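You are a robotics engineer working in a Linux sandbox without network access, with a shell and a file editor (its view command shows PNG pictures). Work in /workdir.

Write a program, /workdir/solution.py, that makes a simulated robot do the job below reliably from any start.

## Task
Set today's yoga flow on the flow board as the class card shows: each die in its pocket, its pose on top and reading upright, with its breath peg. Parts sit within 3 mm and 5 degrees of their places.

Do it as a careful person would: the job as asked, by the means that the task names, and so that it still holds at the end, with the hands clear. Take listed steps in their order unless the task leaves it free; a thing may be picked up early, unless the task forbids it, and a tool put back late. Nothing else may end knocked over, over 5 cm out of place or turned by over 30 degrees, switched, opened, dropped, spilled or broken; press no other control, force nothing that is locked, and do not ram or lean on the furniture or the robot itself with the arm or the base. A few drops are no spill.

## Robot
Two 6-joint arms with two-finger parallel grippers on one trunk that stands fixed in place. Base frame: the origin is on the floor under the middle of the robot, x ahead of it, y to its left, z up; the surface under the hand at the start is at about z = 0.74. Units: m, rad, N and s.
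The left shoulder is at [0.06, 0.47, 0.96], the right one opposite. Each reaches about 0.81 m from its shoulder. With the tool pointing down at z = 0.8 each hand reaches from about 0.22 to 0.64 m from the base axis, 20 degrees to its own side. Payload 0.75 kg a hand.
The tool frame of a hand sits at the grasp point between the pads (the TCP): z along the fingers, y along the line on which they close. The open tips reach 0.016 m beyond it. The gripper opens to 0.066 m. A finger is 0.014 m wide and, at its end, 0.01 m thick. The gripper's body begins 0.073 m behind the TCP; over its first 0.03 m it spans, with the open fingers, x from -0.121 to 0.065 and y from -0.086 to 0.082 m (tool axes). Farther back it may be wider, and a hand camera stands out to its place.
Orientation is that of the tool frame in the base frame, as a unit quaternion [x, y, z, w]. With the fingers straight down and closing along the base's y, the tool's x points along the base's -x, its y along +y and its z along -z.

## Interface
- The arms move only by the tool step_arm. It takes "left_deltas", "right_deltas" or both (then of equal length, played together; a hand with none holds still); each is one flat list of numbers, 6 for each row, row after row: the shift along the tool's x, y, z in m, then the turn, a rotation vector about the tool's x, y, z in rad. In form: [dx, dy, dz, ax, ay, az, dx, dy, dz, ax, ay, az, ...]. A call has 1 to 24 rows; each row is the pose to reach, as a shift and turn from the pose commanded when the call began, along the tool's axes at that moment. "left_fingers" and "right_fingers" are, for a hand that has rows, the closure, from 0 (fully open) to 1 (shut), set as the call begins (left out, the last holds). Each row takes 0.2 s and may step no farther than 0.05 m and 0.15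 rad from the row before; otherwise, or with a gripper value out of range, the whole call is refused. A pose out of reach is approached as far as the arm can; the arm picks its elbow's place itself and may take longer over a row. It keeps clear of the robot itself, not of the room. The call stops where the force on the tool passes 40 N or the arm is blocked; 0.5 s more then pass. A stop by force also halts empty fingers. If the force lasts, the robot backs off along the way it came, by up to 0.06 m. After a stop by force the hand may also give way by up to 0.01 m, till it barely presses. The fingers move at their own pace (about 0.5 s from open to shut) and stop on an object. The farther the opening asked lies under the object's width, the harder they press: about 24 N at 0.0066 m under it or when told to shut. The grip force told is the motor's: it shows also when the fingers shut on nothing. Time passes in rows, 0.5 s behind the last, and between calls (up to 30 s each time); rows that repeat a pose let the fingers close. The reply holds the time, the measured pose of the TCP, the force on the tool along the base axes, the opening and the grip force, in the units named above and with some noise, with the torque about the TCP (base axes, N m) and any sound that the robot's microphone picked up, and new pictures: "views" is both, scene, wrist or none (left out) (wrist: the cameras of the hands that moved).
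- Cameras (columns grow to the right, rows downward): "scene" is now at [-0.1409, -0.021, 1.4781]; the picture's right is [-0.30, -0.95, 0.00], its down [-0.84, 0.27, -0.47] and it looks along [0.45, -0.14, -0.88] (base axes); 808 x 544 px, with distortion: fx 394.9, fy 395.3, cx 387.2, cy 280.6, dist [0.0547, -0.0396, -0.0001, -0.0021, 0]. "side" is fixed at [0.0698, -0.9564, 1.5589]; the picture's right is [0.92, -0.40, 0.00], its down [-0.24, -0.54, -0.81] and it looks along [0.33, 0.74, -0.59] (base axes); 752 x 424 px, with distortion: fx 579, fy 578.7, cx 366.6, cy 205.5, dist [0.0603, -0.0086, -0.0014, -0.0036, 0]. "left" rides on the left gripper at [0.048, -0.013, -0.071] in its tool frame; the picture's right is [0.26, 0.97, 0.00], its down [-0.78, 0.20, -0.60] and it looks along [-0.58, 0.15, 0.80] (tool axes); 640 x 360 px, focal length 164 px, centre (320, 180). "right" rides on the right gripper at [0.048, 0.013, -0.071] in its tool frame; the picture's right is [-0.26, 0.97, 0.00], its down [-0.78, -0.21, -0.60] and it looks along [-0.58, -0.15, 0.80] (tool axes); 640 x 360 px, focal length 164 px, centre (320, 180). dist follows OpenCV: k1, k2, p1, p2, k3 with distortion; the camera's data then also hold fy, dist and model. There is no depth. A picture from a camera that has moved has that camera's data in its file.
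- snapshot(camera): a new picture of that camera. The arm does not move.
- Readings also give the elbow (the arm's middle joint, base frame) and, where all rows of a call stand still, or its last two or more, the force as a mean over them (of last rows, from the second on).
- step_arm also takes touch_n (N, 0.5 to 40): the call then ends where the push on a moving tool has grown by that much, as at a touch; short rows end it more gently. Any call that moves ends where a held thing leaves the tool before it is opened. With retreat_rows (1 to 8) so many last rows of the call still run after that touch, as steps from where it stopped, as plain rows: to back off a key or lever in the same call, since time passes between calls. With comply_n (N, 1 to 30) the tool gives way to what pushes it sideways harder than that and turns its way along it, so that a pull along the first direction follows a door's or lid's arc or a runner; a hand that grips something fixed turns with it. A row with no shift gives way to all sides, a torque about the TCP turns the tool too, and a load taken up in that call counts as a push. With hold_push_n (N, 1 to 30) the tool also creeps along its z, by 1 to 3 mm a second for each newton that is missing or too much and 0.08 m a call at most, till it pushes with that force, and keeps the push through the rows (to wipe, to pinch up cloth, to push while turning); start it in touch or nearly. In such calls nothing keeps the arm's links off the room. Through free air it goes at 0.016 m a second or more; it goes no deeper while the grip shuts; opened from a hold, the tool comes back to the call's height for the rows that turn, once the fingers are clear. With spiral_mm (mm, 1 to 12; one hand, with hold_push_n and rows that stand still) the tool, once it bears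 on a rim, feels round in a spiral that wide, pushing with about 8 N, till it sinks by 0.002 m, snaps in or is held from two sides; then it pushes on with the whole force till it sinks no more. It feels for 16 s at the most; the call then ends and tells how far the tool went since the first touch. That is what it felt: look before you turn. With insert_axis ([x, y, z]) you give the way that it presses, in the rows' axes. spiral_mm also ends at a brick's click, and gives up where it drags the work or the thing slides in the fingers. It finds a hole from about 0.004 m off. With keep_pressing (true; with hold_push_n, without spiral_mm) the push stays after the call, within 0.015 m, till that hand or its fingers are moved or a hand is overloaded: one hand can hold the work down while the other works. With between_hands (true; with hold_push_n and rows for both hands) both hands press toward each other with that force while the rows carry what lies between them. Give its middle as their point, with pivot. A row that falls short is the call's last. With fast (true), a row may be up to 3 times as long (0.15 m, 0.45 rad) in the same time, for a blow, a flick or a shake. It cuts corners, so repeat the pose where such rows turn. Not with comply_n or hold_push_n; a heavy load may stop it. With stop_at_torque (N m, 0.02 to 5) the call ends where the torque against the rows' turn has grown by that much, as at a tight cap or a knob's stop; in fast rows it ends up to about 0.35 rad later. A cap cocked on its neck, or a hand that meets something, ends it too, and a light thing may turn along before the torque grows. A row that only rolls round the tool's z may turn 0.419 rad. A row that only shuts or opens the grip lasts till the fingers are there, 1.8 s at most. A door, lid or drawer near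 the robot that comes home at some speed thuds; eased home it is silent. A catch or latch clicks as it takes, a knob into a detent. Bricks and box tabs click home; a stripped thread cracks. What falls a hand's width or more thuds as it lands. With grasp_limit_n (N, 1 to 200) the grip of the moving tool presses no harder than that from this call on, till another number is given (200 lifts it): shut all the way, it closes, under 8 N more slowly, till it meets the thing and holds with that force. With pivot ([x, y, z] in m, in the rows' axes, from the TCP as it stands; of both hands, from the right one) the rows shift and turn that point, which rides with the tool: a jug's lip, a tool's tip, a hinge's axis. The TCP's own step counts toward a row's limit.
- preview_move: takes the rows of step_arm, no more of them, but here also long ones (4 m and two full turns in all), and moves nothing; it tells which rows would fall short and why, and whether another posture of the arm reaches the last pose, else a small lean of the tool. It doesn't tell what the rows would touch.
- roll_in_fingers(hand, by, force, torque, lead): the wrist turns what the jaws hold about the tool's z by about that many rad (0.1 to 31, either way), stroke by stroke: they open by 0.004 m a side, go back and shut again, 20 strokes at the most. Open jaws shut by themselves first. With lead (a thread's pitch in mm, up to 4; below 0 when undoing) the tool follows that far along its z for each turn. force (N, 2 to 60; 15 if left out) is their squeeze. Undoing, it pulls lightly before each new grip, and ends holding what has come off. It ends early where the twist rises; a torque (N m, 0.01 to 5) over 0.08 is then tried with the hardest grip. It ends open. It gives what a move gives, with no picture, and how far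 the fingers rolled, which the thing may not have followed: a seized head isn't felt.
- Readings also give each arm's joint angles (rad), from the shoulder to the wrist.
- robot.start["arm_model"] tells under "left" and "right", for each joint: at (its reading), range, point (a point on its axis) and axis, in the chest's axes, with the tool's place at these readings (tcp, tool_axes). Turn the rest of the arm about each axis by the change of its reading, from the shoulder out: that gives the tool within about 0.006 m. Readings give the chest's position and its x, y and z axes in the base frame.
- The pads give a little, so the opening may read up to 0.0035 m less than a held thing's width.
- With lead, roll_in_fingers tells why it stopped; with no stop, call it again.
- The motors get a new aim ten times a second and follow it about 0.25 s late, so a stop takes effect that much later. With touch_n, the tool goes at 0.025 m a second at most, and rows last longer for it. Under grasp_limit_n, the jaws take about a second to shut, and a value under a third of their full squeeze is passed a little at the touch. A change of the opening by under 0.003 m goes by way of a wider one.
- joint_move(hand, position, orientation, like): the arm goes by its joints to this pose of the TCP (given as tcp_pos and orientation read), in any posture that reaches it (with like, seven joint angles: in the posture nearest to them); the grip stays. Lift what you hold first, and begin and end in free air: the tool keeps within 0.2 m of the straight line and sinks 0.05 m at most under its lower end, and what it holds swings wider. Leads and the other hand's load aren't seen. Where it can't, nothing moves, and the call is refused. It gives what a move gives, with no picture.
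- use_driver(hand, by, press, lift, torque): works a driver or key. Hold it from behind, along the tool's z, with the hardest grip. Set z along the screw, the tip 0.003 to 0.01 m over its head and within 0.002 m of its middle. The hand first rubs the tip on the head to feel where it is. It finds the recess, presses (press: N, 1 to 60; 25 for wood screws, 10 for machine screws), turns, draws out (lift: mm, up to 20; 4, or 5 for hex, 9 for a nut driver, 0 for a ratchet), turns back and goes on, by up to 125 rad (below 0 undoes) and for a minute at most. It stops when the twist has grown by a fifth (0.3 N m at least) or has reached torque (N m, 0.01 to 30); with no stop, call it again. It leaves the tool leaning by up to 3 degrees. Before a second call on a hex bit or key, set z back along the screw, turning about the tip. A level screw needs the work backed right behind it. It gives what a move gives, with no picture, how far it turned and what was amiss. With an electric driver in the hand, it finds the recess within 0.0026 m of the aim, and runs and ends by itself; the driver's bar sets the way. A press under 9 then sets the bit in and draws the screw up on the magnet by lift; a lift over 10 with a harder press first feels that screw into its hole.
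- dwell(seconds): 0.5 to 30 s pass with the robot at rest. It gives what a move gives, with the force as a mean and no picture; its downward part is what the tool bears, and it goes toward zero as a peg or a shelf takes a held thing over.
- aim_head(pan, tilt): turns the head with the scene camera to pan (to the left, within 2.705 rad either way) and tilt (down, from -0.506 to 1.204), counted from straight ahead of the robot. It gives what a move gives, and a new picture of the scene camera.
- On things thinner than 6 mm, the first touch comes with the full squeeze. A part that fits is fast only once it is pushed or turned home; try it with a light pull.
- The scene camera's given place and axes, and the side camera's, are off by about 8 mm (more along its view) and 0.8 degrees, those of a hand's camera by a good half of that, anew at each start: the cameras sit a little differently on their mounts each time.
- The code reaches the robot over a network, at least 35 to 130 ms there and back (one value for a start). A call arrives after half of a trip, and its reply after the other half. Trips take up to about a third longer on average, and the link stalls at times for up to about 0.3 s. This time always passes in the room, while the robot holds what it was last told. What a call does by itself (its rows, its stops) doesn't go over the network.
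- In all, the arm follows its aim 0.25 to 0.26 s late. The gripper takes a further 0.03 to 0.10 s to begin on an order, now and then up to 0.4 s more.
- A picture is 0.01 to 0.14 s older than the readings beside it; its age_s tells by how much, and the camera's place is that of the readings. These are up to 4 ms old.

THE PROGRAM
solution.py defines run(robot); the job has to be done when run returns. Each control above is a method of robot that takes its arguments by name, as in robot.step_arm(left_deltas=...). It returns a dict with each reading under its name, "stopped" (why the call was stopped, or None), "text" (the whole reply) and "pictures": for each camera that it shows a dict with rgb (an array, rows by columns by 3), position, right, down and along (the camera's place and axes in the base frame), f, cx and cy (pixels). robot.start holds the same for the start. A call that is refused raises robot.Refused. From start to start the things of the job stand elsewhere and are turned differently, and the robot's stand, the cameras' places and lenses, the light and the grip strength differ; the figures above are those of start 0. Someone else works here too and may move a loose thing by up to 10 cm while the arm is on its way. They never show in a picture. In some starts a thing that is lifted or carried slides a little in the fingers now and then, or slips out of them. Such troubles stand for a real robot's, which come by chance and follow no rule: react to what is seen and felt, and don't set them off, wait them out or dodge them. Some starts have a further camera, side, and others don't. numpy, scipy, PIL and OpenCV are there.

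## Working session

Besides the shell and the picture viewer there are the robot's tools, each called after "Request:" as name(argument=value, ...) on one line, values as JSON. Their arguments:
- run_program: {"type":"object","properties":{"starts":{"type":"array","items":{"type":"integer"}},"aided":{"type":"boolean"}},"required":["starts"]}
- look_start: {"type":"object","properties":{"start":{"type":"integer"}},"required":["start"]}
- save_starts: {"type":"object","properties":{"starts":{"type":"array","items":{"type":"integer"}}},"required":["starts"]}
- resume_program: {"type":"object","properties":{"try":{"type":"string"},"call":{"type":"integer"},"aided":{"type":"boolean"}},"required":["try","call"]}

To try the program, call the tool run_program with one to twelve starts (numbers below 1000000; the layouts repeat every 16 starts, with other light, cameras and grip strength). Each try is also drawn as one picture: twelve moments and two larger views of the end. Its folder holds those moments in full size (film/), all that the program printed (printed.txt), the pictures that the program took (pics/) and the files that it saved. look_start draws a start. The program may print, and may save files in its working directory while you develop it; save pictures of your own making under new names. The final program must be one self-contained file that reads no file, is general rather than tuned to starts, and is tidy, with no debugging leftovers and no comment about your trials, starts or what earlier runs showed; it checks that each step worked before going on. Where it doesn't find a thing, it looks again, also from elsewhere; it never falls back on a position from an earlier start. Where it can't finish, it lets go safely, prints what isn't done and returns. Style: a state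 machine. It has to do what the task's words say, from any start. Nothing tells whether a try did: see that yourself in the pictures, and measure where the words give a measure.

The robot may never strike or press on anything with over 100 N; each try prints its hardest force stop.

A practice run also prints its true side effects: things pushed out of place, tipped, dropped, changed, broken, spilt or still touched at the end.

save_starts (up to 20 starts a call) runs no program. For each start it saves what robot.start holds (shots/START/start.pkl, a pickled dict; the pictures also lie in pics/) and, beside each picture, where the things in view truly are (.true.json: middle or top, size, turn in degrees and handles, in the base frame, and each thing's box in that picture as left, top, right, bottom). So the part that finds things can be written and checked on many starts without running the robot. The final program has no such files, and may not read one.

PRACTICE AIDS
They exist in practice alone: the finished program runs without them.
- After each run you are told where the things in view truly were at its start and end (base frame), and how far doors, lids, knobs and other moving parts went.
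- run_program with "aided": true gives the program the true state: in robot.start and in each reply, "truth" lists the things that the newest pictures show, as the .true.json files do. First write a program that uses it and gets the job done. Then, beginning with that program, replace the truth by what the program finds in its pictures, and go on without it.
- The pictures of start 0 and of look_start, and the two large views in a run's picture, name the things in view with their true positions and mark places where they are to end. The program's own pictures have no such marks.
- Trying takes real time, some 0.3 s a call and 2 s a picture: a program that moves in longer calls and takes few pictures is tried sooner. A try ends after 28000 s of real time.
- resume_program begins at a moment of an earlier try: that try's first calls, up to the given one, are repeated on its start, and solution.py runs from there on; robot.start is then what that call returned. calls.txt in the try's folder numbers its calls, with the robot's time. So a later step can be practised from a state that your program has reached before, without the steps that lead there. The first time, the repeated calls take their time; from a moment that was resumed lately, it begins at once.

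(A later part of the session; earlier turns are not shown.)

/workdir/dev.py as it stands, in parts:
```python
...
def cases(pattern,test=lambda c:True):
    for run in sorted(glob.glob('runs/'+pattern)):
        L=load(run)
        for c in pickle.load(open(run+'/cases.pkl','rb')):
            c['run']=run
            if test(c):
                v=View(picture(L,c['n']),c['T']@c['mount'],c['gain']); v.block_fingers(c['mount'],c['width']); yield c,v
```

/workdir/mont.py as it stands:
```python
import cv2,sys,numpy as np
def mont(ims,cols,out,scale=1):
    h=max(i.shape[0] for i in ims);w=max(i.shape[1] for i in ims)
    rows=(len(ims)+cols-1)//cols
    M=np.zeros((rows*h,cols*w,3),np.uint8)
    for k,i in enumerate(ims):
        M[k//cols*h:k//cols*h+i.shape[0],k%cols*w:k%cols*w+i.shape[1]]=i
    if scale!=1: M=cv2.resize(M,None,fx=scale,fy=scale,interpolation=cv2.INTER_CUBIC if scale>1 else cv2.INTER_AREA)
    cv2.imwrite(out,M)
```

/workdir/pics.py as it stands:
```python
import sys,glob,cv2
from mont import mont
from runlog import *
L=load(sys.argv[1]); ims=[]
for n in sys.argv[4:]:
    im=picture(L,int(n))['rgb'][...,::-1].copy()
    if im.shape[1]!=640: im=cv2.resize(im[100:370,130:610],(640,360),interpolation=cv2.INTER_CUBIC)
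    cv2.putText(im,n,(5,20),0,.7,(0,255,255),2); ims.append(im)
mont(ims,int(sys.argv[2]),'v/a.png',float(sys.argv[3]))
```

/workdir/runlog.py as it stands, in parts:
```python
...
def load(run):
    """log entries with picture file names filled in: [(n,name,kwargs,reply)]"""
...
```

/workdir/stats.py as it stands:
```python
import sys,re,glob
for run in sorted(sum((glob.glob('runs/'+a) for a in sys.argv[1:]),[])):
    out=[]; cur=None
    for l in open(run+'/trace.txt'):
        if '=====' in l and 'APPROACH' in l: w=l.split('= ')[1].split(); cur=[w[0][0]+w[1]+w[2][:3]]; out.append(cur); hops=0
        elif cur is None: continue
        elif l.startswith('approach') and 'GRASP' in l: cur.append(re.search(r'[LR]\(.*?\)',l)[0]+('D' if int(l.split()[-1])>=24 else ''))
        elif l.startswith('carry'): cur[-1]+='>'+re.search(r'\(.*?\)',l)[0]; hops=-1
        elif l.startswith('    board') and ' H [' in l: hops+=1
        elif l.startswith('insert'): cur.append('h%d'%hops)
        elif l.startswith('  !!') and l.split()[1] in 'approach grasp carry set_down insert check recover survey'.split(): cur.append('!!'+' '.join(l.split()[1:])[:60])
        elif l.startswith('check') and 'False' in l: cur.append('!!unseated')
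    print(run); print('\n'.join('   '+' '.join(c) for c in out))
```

```bash
cd /workdir; cat > t44.py <<'E'
import sys,glob,numpy as np,collections
R=collections.defaultdict(list)
for f in glob.glob('runs/%s/trace.txt'%sys.argv[1]):
    for l in open(f):
        if l.startswith('TRIAL'):
            w=l.split(); R[(w[1]+w[2],w[3],w[4])].append([float(x) for x in w[5:8]])
for k in sorted(R):
    r=np.array(R[k]); print(k,len(r),'in %.2f'%(r[:,0]>3.8).mean(),'funnel %.2f'%((r[:,0]>1.2)&(r[:,0]<=3.8)).mean(),'drift %.2f max %.1f'%(r[:,1].mean(),r[:,1].max()),'slid %d'%(r[:,2]>0).sum())
E
python3 t44.py '014_*'; python3 stats.py 014_start34 014_start29 014_start36 | cut -c1-260
```

```text
('dieD', 'c15', '0.0') 4 in 1.00 funnel 0.00 drift 1.20 max 2.2 slid 0
('dieD', 'c15', '1.5') 4 in 1.00 funnel 0.00 drift 1.35 max 2.1 slid 0
('dieD', 'c22', '0.0') 4 in 1.00 funnel 0.00 drift 1.15 max 2.4 slid 0
('dieD', 'c22', '1.5') 4 in 0.50 funnel 0.25 drift 1.05 max 1.4 slid 1
('dieD', 'd15', '0.0') 4 in 1.00 funnel 0.00 drift 1.00 max 2.1 slid 0
('dieD', 'd15', '1.5') 4 in 0.75 funnel 0.00 drift 1.23 max 1.7 slid 0
('dieD', 'deep', '0.0') 4 in 0.75 funnel 0.25 drift 0.35 max 0.5 slid 0
('dieD', 'deep', '1.5') 4 in 0.50 funnel 0.50 drift 0.85 max 2.0 slid 0
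('dieD', 'plain', '0.0') 4 in 0.75 funnel 0.25 drift 0.80 max 1.4 slid 0
('dieD', 'plain', '1.5') 4 in 0.50 funnel 0.50 drift 0.85 max 1.8 slid 0
('dieS', 'c15', '0.0') 25 in 0.96 funnel 0.04 drift 0.40 max 1.0 slid 0
('dieS', 'c15', '1.5') 25 in 0.80 funnel 0.20 drift 0.36 max 0.7 slid 0
('dieS', 'c22', '0.0') 25 in 0.96 funnel 0.00 drift 0.49 max 2.0 slid 0
('dieS', 'c22', '1.5') 25 in 0.96 funnel 0.00 drift 0.53 max 1.9 slid 1
('dieS', 'd15', '0.0') 25 in 0.92 funnel 0.04 drift 0.41 max 1.0 slid 1
('dieS', 'd15', '1.5') 25 in 0.80 funnel 0.16 drift 0.50 max 1.4 slid 1
('dieS', 'deep', '0.0') 25 in 0.88 funnel 0.04 drift 0.39 max 1.1 slid 0
('dieS', 'deep', '1.5') 25 in 0.76 funnel 0.20 drift 0.47 max 1.7 slid 0
('dieS', 'plain', '0.0') 25 in 0.84 funnel 0.12 drift 0.41 max 0.8 slid 0
('dieS', 'plain', '1.5') 25 in 0.56 funnel 0.40 drift 0.45 max 1.3 slid 1
('pegS', 'c15', '0.0') 35 in 0.89 funnel 0.11 drift 0.48 max 1.4 slid 0
('pegS', 'c15', '1.5') 33 in 0.64 funnel 0.27 drift 0.37 max 0.9 slid 0
('pegS', 'c22', '0.0') 35 in 0.94 funnel 0.06 drift 0.47 max 1.5 slid 0
('pegS', 'c22', '1.5') 34 in 0.62 funnel 0.29 drift 0.42 max 1.4 slid 0
('pegS', 'd15', '0.0') 35 in 1.00 funnel 0.00 drift 0.60 max 1.9 slid 0
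('pegS', 'd15', '1.5') 34 in 0.82 funnel 0.12 drift 0.50 max 1.8 slid 0
('pegS', 'deep', '0.0') 35 in 0.91 funnel 0.09 drift 0.54 max 1.6 slid 1
('pegS', 'deep', '1.5') 33 in 0.76 funnel 0.18 drift 0.43 max 1.7 slid 0
('pegS', 'plain', '0.0') 35 in 0.40 funnel 0.51 drift 0.48 max 1.8 slid 0
('pegS', 'plain', '1.5') 33 in 0.33 funnel 0.48 drift 0.34 max 0.7 slid 0
runs/014_start29
   p1gre L(2,45)>(0,-30) L(1,15)>(11,15) h12
   p2pur L(-44,0)>(-79,-3) h12
   p6bla L(-9,-15)>(30,55) L(-104,45)D>(-33,45) !!insert #246 the black die does not go into pocket 6
   h1blu !!approach #258 no way to grip the blue peg
   h2ora L(-142,30)>(24,27) h12
   h4blu L(-98,30)>(-65,27) !!insert #406 the blue peg does not go into hole 4
   h3ora L(-67,30)>(-65,26) h12
   h1blu L(-40,15)>(-20,12) !!recover #480 the left arm stopped: stopped in row 1 (left ha
   p6bla L(40,45)D>(-35,46) h2
   p5tea L(81,55)>(-89,-32) !!set_down #521 the left arm stopped: stopped in row 7 (left h !!recover #525 the left arm stopped: stopped in row 7 (left ha
   h6ora L(-68,40)>(-20,37) h12
   p4yel L(-61,15)>(-80,15) h12
   p3red L(-54,-30)>(-165,60) L(-165,15)>(-80,15) h12
   h4blu !!approach #709 no way to grip the blue peg
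   h4blu !!approach #718 no way to grip the blue peg
   h1blu
   p5tea L(78,15)>(-44,14) L(45,30)>(-81,30) h2
   h4blu !!approach #769 no way to grip the blue peg
   h4blu !!approach #778 no way to grip the blue peg
   h4blu !!approach #787 no way to grip the blue peg
   h5blu R(36,40)>(75,36) L(-97,30)>(-36,26) h13
   h4blu !!approach #870 no way to grip the blue peg
   h4blu !!approach #879 no way to grip the blue peg
runs/014_start34
   h6ora R(-67,30)>(32,26) h12
   p5tea R(72,45)>(-60,-30) R(-59,45)>(1,48)
   h5blu R(-10,30)>(31,26)
   p3red L(-65,-15)>(134,45) L(137,45)>(-88,48) h14
   p2pur !!approach #248 the purple die is not where it was
   p1gre L(23,45) !!grasp #261 the green die does not sit in the fingers as it s
   h1blu L(6,30)>(16,27) h13
   h2ora L(44,30)>(1,27) h12
   p1gre L(-127,45)>(0,-30) L(0,15)>(1,16) h2
   p2pur L(-166,30)>(-88,33) h2
   p4yel L(22,15)>(-75,16) R(-30,45)D>(45,46) !!insert #568 the yellow die does not sit in the fingers as it
   p4yel R(29,45)D>(44,45) !!insert #595 the yellow die does not sit in the fingers as it
   h3ora R(-82,40)>(30,37) L(39,30)>(-15,28) h12
   p4yel R(-15,45)D>(44,46) !!insert #704 the yellow die does not sit in the fingers as it
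   p6bla L(-90,15)>(-45,16) L(-135,45) !!grasp #732 the black die does not sit in the fingers as it s
   p6bla L(14,45)>(-29,-30) R(59,30)>(-1,30) h2
   p4yel R(29,45)D>(43,46) !!insert #816 the yellow die does not sit in the fingers as it
   p4yel R(-17,45)D>(43,46) !!insert #843 the yellow die does not sit in the fingers as it
   p4yel R(89,45)D>(44,46) !!insert #870 the yellow die does not sit in the fingers as it
   p4yel R(-16,45)D>(43,46) !!insert #897 the yellow die does not sit in the fingers as it
   p4yel R(28,45)D>(43,45) !!insert #924 the yellow die does not sit in the fingers as it
   p5tea R(-87,30)>(59,30) R(59,30)>(0,30) h2
   h4blu L(-40,30)>(-45,27) h15
runs/014_start36
   h2ora L(15,40)>(-41,36) h14
   h3ora L(-122,30)>(-26,26) h12
   p5tea L(-80,-15)>(75,55) L(-15,0)>(-86,-1) h12
   h4blu L(-53,40)>(18,37) h12
   p4yel L(-131,15)>(-85,15) h12
   h6ora L(-72,30)>(18,27) h16
   p6bla L(-84,30)>(-60,30) R(29,-30)>(0,45) !!approach #419 the black die is not where it was
   p6bla L(0,15)>(-84,15) h3
   p3red L(78,45)>(-15,-30) L(-14,15)>(-84,15) h12
   h5blu R(66,30)>(30,27) L(-91,15)>(-10,14) !!insert #610 the blue peg does not sit in the fingers as it s
   h5blu L(-63,15)>(4,12) h12
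   h1blu R(82,30)>(30,28) L(-135,50)>(-40,47) !!insert #774 the blue peg does not go into hole 1
   h1blu L(-154,-40)>(153,-38) !!insert #841 the blue peg does not go into hole 1
   h1blu L(-41,-40)>(153,-39) h2
   p1gre L(32,55)>(-177,-36) h13
   p2pur L(9,30)>(-86,30) h12
```

```bash
cd /workdir
awk '/#506|#507|#508|#509|#51[0-9]|#52[0-9]|#53[0-2]/' runs/014_start29/trace.txt | cut -c1-220; python3 pics.py 014_start29 3 .8 $(python3 - <<'E'
from runlog import *
L=load('014_start29'); print(*[n for n,nm,k,r in L if nm in('snapshot','aim_head') and 503<n<535])
E
); python3 - <<'E'
from runlog import *
L=load('014_start29')
for n,nm,k,r in L:
    if 519<=n<=527: print(n,nm,r['left_tcp_pos'],r['left_force'],r['left_moment'],r['left_joint angles'],r['left_elbow'],r['left_width'])
E
```

```text
insert #506 t=874 ->CHECK 
    locate #507 [ 0.9 -0.7 -0.2] [-0.   0.1 -0.1]
    board #507 1.00/24 loc [-0.3  0.4 -1.1] off [-0.3 -0.2  0.4] [ 0.1  0.1  0.5] F [4.4, -4.3, -2.3] s0.63
check #507 t=874 ->SURVEY True
survey #511 t=884 ->CHOOSE red yel tea blu blu blu ora board [ 590.7  222.4] -80.5 spots 8
choose #511 t=884 ->APPROACH =========== pocket 5 teal at [ 334.2  285.4  759.9]
    locate #513 [-0.9 -0.9  0.4] [-0.1  0.   0.3]
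approach #513 t=894 ->GRASP L(81,55)@[ 332  277  771] hold 13
      glide #514 lag [-0.4 -0.2  1.1] z 771.8
      glide #516 lag [-0.2  0.2 -0.5] z 820.8
    held #517 H [  4.5   0.3  14.1]  s0.81
grasp #517 t=899 ->CARRY w 38.9
    held #520 H [  4.5   0.2  13.5] d [ 0.  -0.2 -0.6] [ 0.3 -0.6  0.2] s0.82
carry #520 t=908 ->SET_DOWN L(-89,-32)@[ 335  359  769]
  !! set_down #521 the left arm stopped: stopped in row 7 (left hand): the force on the tool passed its limit at 50 N (the readings are from after the stop); the commanded pose is now the measured one
  !! recover #525 the left arm stopped: stopped in row 7 (left hand): the force on the tool passed its limit at 52 N (the readings are from after the stop); the commanded pose is now the measured one
recover #528 t=923 ->SURVEY 
survey #531 t=928 ->CHOOSE red yel tea blu blu blu ora board [ 590.7  222.4] -80.5 spots 9
choose #531 t=928 ->APPROACH =========== hole 6 orange at [531.1 -31.4 760.8]
519 step_arm [0.3282, 0.3361, 0.8203] [1.5, -1.4, -2.2] [0.05, -0.02, -0.01] [0.763, 0.377, 0.0, 2.075, -0.508, 1.143, -0.538] [0.1797, 0.3565, 1.2173] 0.0389Traceback (most recent call last):
  File "<stdin>", line 4, in <module>
KeyError: 'left_tcp_pos'
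```

View /workdir/v/a.png

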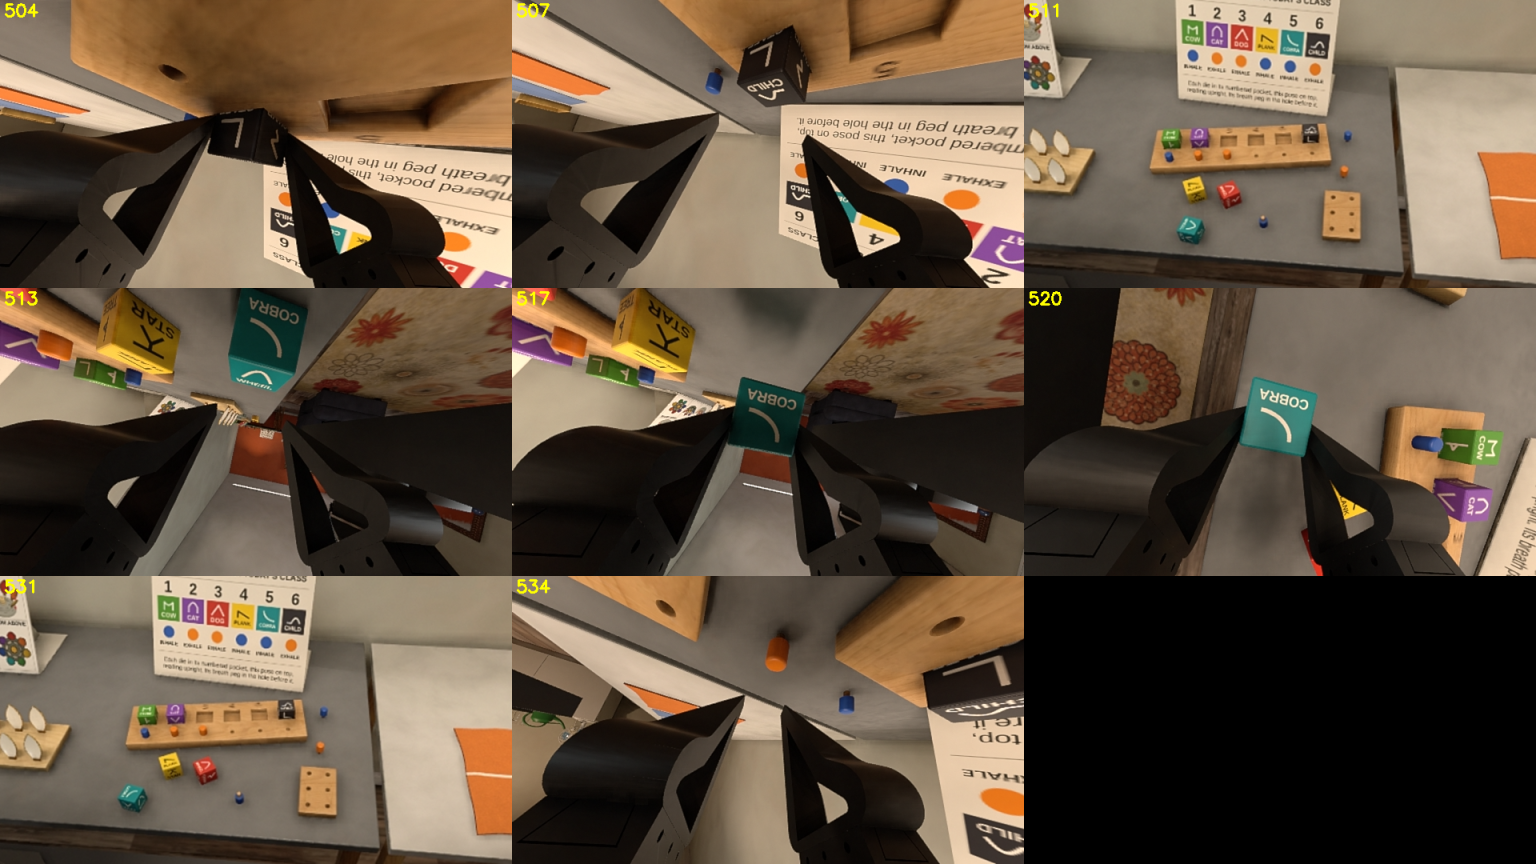

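```bash
cd /workdir && wc -l src/*.py && cat mk.sh && ls runs | tail -20
```

```text
  146 src/arm.py
  105 src/geo.py
   55 src/head.py
   29 src/ink.py
  523 src/job.py
   45 src/kin.py
  269 src/plan.py
  353 src/see.py
  127 src/survey.py
  308 src/vis.py
   16 src/vis0.py
 1976 total
#!/bin/bash
# ./mk.sh -> final build; ./mk.sh dev -> with trace
S="src/head.py src/ink.py src/geo.py src/vis.py src/see.py src/survey.py src/arm.py src/plan.py src/job.py"
if [ "$1" = dev ]; then cat $S exp/trace.py $2 > solution.py; else cat $S > solution.py; fi
python3 -m py_compile solution.py
010_start12
010_start13
010_start15
010_start2
010_start5
010_start8
011_start0
012_start13
012_start20
012_start25
013_start28
013_start29
013_start33
013_start36
014_start28
014_start29
014_start33
014_start34
014_start36
014_start37
```

```bash
cd /workdir && cat src/head.py src/geo.py src/arm.py
```

```text
import base64
import contextlib
import enum
import functools
import itertools
import zlib

import cv2
import numpy as np
from scipy.optimize import linear_sum_assignment
from scipy.spatial.transform import Rotation

UP = np.array([0.0, 0.0, 1.0])
TABLE = 0.74
GREY = 100.0
SLOTS = 6
BOARD_HALF = np.array([0.215, 0.065, 0.013])
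BOARD_ROUND = 0.002
BOARD_TOP = TABLE + 0.026
PITCH, POCKET_V, POCKET_HALF, HOLE_V, HOLE_RADIUS = 0.068, 0.016, 0.0205, -0.040, 0.0048
COLOURS = {"wood": (33, 12, 0.17, 0.3), "red": (357, 11, 0.4, 0.6), "orange": (24, 9, -0.02, 0.07), "yellow": (50, 9, 0.55, 0.7),
           "green": (108, 28, 0.3, 0.45), "teal": (183, 17, 0.35, 0.55), "blue": (222, 14, 0.3, 0.48), "purple": (274, 22, 0.28, 0.42)}
TIP = np.array([0.004, 0, 0.0164])
FINGER_OUTLINE = [((9.3, 0, 16.4), (-1.1, 0, 16.4), 4, 0.25, 0.75), ((-1.1, 0, 16.4), (-22.3, 6, -40), 14, 0.08, 0.9),
                  ((15.7, 18.4, -20), (9.3, 0, 16.4), 12, 0.1, 0.92)]
FINGER_PIECES = [
    [(9.3, 0, 16.4), (-1.1, 0, 16.4), (-22.3, 6, -40), (18.8, 5.7, -36), (15.7, 18.4, -20), (-14, 18.4, -20), (19, 24, -34), (-22, 26, -42)],
    [(x, y, z) for x, z in ((18.8, -36), (24, -44), (25.5, -49), (24, -54), (19, -57.5), (-19, -57.5), (-25, -52), (-25, -45)) for y in (6.5, 27)],
    [(x, y, z) for x in (-19, 19) for y in (7.7, 27) for z in (-57, -72)]]
FULL_OPENING = 0.066
SAG = np.array([[0, 0, 0], [15.7, 10.8, 2.6], [0, 9.5, 2.9], [0, 0, 8], [0, 0, 6], [0, 0, 0]]) * 1e-3
PLAY, PLAY_BY_LOAD = np.array([4.4, 3.0, 5.5, 2.0, 1.0, 3.5]) * 1e-3, np.array([0, 0.5, 0, 0, 0, 0])
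OFFSET_SPREAD = np.array([0.02, 0.02, 0.02, 0.04, 0.04, 0.04] + [0.012] * 3 + [0.004] * 3 + [0.02] * 3)
SCATTER = np.array([0.0006] * 3 + [0.003] * 3)
DIE_HALF, DIE_ROUND, POCKET_DEPTH = 0.02, 0.002, 0.012
HEAD_RADIUS, HEAD_HALF, HEAD_ROUND, STEM_RADIUS, STEM_END = 0.009, 0.010, 0.0015, 0.004, -0.021
DICE = {"green": ("COW", "STAFF", "TREE"), "purple": ("CAT", "STAR", "BOAT"), "red": ("DOG", "WHEEL", "CHAIR"),
        "yellow": ("PLANK", "TREE", "STAR"), "teal": ("COBRA", "BOAT", "WHEEL"), "black": ("CHILD", "CHAIR", "STAFF")}
BREATHS = ("blue", "orange")
WORK_AREA = np.array([[0.17, -0.37], [0.74, 0.58]])
HOLDER_HALF = np.array([0.04, 0.062, 0.01])
CARD_WIDTH, CARD_LENGTH, CARD_LEAN, CARD_PITCH, CARD_DOTS, CARD_TILES, CARD_SCALE = 0.42, 0.3, 0.52, 0.0672, 0.1165, 0.174, 1.5
HAND_BOXES = [((-0.036, -0.086, -0.115), (0.036, 0.086, -0.073)), ((-0.125, -0.024, -0.14), (-0.036, 0.024, -0.088)),
              ((-0.035, -0.035, -0.23), (0.035, 0.035, -0.115))]
CAMERA_BLOCK = np.array([(x, y, -0.14) for x in (-0.125, -0.095, -0.065) for y in (-0.024, 0, 0.024)])
ROBOT_PLATE = np.array([(x, y, 0.835) for x in (-0.1, 0.175) for y in (-0.75, 0.75)])
GRIP = np.array([0.004, 0, 0.0124])
HOVER = 0.05
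RISK_BY_MARGIN = {0.012: 0.0, 0.008: 0.2, 0.005: 0.7, 0.002: 2.5}
REGRASP_COST = 1.0
HEAD_AIMS = [(0.1, 0.9), (-0.2, 0.8), (0.4, 1.0)]
PARK = {"left": (0.27, 0.55, 1.06), "right": (0.27, -0.55, 1.06)}
CALIBRATION = [(0.05, 0.14, 0.0, 15), (0.15, 0.1, 0.7, 35), (-0.05, 0.1, -0.6, -10), (0.1, 0.12, -0.9, 30), (0.0, 0.09, 0.8, 0),
               (0.2, 0.11, 0.0, -5), (0.12, 0.15, 0.3, 40), (-0.1, 0.13, 0.0, 30)]
HOPS, TRIES, MAX_SETBACKS = 14, 8, 30


# ---------------------------------------------------------------- geometry

def rx(a):
    c, s = np.cos(a), np.sin(a)
    return np.array([[1.0, 0, 0], [0, c, -s], [0, s, c]])


def ry(a):
    c, s = np.cos(a), np.sin(a)
    return np.array([[c, 0, s], [0, 1.0, 0], [-s, 0, c]])


def rz(a):
    c, s = np.cos(a), np.sin(a)
    return np.array([[c, -s, 0], [s, c, 0], [0, 0, 1.0]])


def rot(v):
    return cv2.Rodrigues(np.array(v, float))[0]


def rotvec(R):
    return Rotation.from_matrix(R).as_rotvec()


def pose(R=np.eye(3), p=(0, 0, 0)):
    T = np.eye(4)
    T[:3, :3], T[:3, 3] = R, p
    return T


def inv(T):
    return pose(T[:3, :3].T, -T[:3, :3].T @ T[:3, 3])


def apply(T, X):
    return X @ T[:3, :3].T + T[:3, 3]


def twist(x):
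    return pose(rot(x[3:]), x[:3])


def untwist(T):
    return np.r_[T[:3, 3], rotvec(T[:3, :3])]


def unit(v):
    return v / (np.linalg.norm(v, axis=-1, keepdims=True) + 1e-12)


def grid(*axes):
    return np.stack(np.meshgrid(*axes, indexing="ij"), -1).reshape(-1, len(axes))


def heading(v):
    return np.arctan2(v[1], v[0])


def wrap(angle, period=2 * np.pi):
    return (angle + period / 2) % period - period / 2


def levelled(W):
    """The pose turned the least way that makes one of its axes vertical."""
    axis = W[:3, np.abs(W[2, :3]).argmax()]
    return pose(rot(np.cross(axis * np.sign(axis[2]), UP)) @ W[:3, :3], W[:3, 3])


def tool(p, yaw=0.0, tilt=0.0):
    """Tool pose with the fingers down, leaning out toward `yaw` by `tilt` (the camera's side goes down)."""
    return pose(rz(yaw) @ ry(np.pi - tilt), p)


# ---------------------------------------------------------------- arm kinematics

SIDE = {"left": -1.0, "right": 1.0}
SHOULDER = {"left": np.array([0.06, 0.47, 0.96]), "right": np.array([0.06, -0.47, 0.96])}
UPPER, BEND, FORE, HAND = 0.30585, 0.19595, 0.300, 0.1997
Q_LOW = np.array([-2.97, -1.73, 0.38, -2.0, 0.25, -2.97])
Q_HIGH = np.array([2.97, 1.195, 3.02, 2.0, 2.11, 2.97])


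def fk(hand, q):
    s = SIDE[hand]
    A = rz(s * q[0])
    F = A @ ry(q[1] + q[2])
    R = F @ rz(s * q[3]) @ ry(q[4]) @ rz(s * q[5])
    return pose(R, SHOULDER[hand] + UPPER * (A @ ry(q[1] + BEND))[:, 2] + FORE * F[:, 2] + HAND * R[:, 2])


def ik(hand, T):
    """Joint angles with the elbow up and the wrist bent down, or None out of reach."""
    s = SIDE[hand]
    w = T[:3, 3] - HAND * T[:3, 2] - SHOULDER[hand]
    cosine = (w @ w - UPPER ** 2 - FORE ** 2) / (2 * UPPER * FORE)
    if abs(cosine) >= 1:
        return None
    elbow = np.arccos(cosine)
    lean = np.arctan2(np.hypot(w[0], w[1]), w[2]) - np.arctan2(FORE * np.sin(elbow), UPPER + FORE * cosine)
    M = (rz(heading(w)) @ ry(lean + elbow)).T @ T[:3, :3]
    return np.array([s * heading(w), lean - BEND, elbow + BEND, s * np.arctan2(M[1, 2], M[0, 2]),
                     np.arccos(np.clip(M[2, 2], -1, 1)), s * np.arctan2(M[2, 1], -M[2, 0])])


# ---------------------------------------------------------------- one arm

def motor_lead(hand, q):
    """How far each motor's aim must lead its joint: the sag under the arm's weight, and the play from friction."""
    s = SIDE[hand]
    A = rz(s * q[0])
    F = A @ ry(q[1] + q[2])
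    G = F @ rz(s * q[3])
    R = G @ ry(q[4])
    axes = np.array([s * UP, A[:, 1], A[:, 1], s * F[:, 2], G[:, 1], s * R[:, 2]])
    levers = axes @ np.cross([(A @ ry(q[1] + BEND))[:, 2], F[:, 2], R[:, 2]], UP).T
    sag = (levers * SAG).sum(1)
    return sag, PLAY + PLAY_BY_LOAD * np.abs(sag)


def between(A, B, t):
    return pose(A[:3, :3] @ rot(t * rotvec(A[:3, :3].T @ B[:3, :3])), (1 - t) * A[:3, 3] + t * B[:3, 3])


def gap(A, B):
    """Distance and angle between two poses."""
    return np.linalg.norm(A[:3, 3] - B[:3, 3]), np.linalg.norm(rotvec(A[:3, :3].T @ B[:3, :3]))


def close(A, B, distance, angle):
    return bool(np.less(gap(A, B), (distance, angle)).all())


def moved(T, shift):
    return pose(p=shift) @ T


class Setback(Exception):
    """A step did not work out as planned."""


class Arm:
    """An arm's readings and command, with a learnt model of where its tool and camera truly are."""

    def __init__(self, robot, hand):
        self.robot, self.hand = robot, hand
        self.offsets, self.doubt = np.zeros(15), np.diag(OFFSET_SPREAD ** 2)
        self.lessons = 0
        self.note(robot.start)
        view = View(robot.start["pictures"][hand], None)
        self.mount = fit_mount(view, hand, FULL_OPENING)[0]
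        view.T = self.T @ self.mount
        view.block_fingers(self.mount, FULL_OPENING)
        self.gain = table_gain(view)
        self.aim = self.q + motor_lead(hand, self.q)[0]

    def note(self, reply):
        h = self.hand
        q = ik(h, pose(Rotation.from_quat(reply[h + "_orientation"]).as_matrix(), reply[h + "_tcp_pos"]))
        self.q = np.delete(reply[h + "_joint angles"], 2) if q is None else q
        self.width, self.stopped = reply[h + "_width"], reply.get("stopped")
        self.reply = reply

    def placed(self, q, offsets=None):
        x = self.offsets if offsets is None else offsets
        return moved(fk(self.hand, q + x[:6]) @ twist(x[9:]), x[6:9])

    def joints(self, T):
        x = self.offsets
        q = ik(self.hand, moved(T, -x[6:9]) @ inv(twist(x[9:])))
        return None if q is None else q - x[:6]

    @property
    def T(self):
        return self.placed(self.q)

    def swing(self, T):
        """A long move through free air, by the joints."""
        q = self.joints(T)
        sag, play = motor_lead(self.hand, q)
        aim = q + sag + play * np.sign(q - self.q)
        goal = fk(self.hand, aim)
        self.note(self.robot.joint_move(hand=self.hand, position=goal[:3, 3].tolist(), like=np.insert(aim, 2, 0).tolist(),
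                                        orientation=Rotation.from_matrix(goal[:3, :3]).as_quat().tolist()))
        self.aim = aim

    def send(self, aims, opening=None, **options):
        """Plays these motor aims as rows."""
        for first in range(0, len(aims), 24):
            part, origin = aims[first:first + 24], inv(fk(self.hand, self.aim))
            order = {self.hand + "_deltas": np.concatenate([untwist(origin @ fk(self.hand, a)) for a in part]).tolist()}
            if opening is not None:
                order[self.hand + "_fingers"] = float(np.clip(1 - opening / FULL_OPENING, 0, 1))
            self.note(self.robot.step_arm(views="none", **order, **options))
            self.aim = part[-1]
            if self.stopped:
                raise Setback(f"the {self.hand} arm stopped: {self.stopped}")

    def follow(self, path, **options):
        """Moves through these joint angles, each motor leading its joint by its sag and play."""
        last, aims = self.q, []
        lead = self.aim - self.q - motor_lead(self.hand, self.q)[0]
        for q in path:
            sag, play = motor_lead(self.hand, q)
            moving = np.abs(q - last) > 0.0007
            lead = np.where(moving, play * np.sign(q - last), np.clip(lead, -play, play))
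            last = np.where(moving, q, last)
            aims.append(last + sag + lead)
        self.send(aims, **options)

    def glide(self, *goals, step=0.025, **options):
        """Moves the tool along straight lines."""
        path = []
        for start, goal in zip((self.T,) + goals, goals):
            distance, angle = gap(start, goal)
            count = int(max(distance / step, angle / (3.6 * step))) + 1
            path += [self.joints(between(start, goal, (k + 1) / count)) for k in range(count)]
        if any(q is None for q in path):
            raise Setback("a place is out of reach")
        self.follow(path, **options)

    def fingers(self, opening, rows=4, **options):
        self.send([self.aim] * rows, opening, **options)

    def look(self):
        picture = self.robot.snapshot(camera=self.hand)["pictures"][self.hand]
        view = View(picture, self.T @ self.mount, self.gain)
        view.block_fingers(self.mount, self.width)
        return view

    def camera_spread(self, pivot):
        """Slopes of a seen pose by the offsets, and the covariance that is to be expected of it."""
        centre = pose(p=pivot)
        here = self.T @ self.mount @ centre
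        J = np.array([untwist(inv(self.placed(self.q, self.offsets + 1e-5 * e) @ self.mount @ centre) @ here)
                      for e in np.eye(15)]).T / 1e-5
        return J, J @ self.doubt @ J.T + np.diag(SCATTER ** 2)

    def learn(self, thing, fit, pivot):
        """Kalman update of the offsets from a picture of a thing whose pose is known."""
        centre = pose(p=pivot)
        before = self.offsets
        for _ in range(2):
            miss = untwist(inv(centre) @ fit.T @ inv(thing) @ self.T @ self.mount @ centre)
            J, spread = self.camera_spread(pivot)
            gain = self.doubt @ J.T @ np.linalg.inv(spread + 4 * np.linalg.inv(fit.information))
            self.offsets = before + gain @ (miss + J @ (self.offsets - before))
        self.lessons += 1
        self.doubt = self.doubt - gain @ J @ self.doubt + np.diag((0.01 * OFFSET_SPREAD) ** 2)
```

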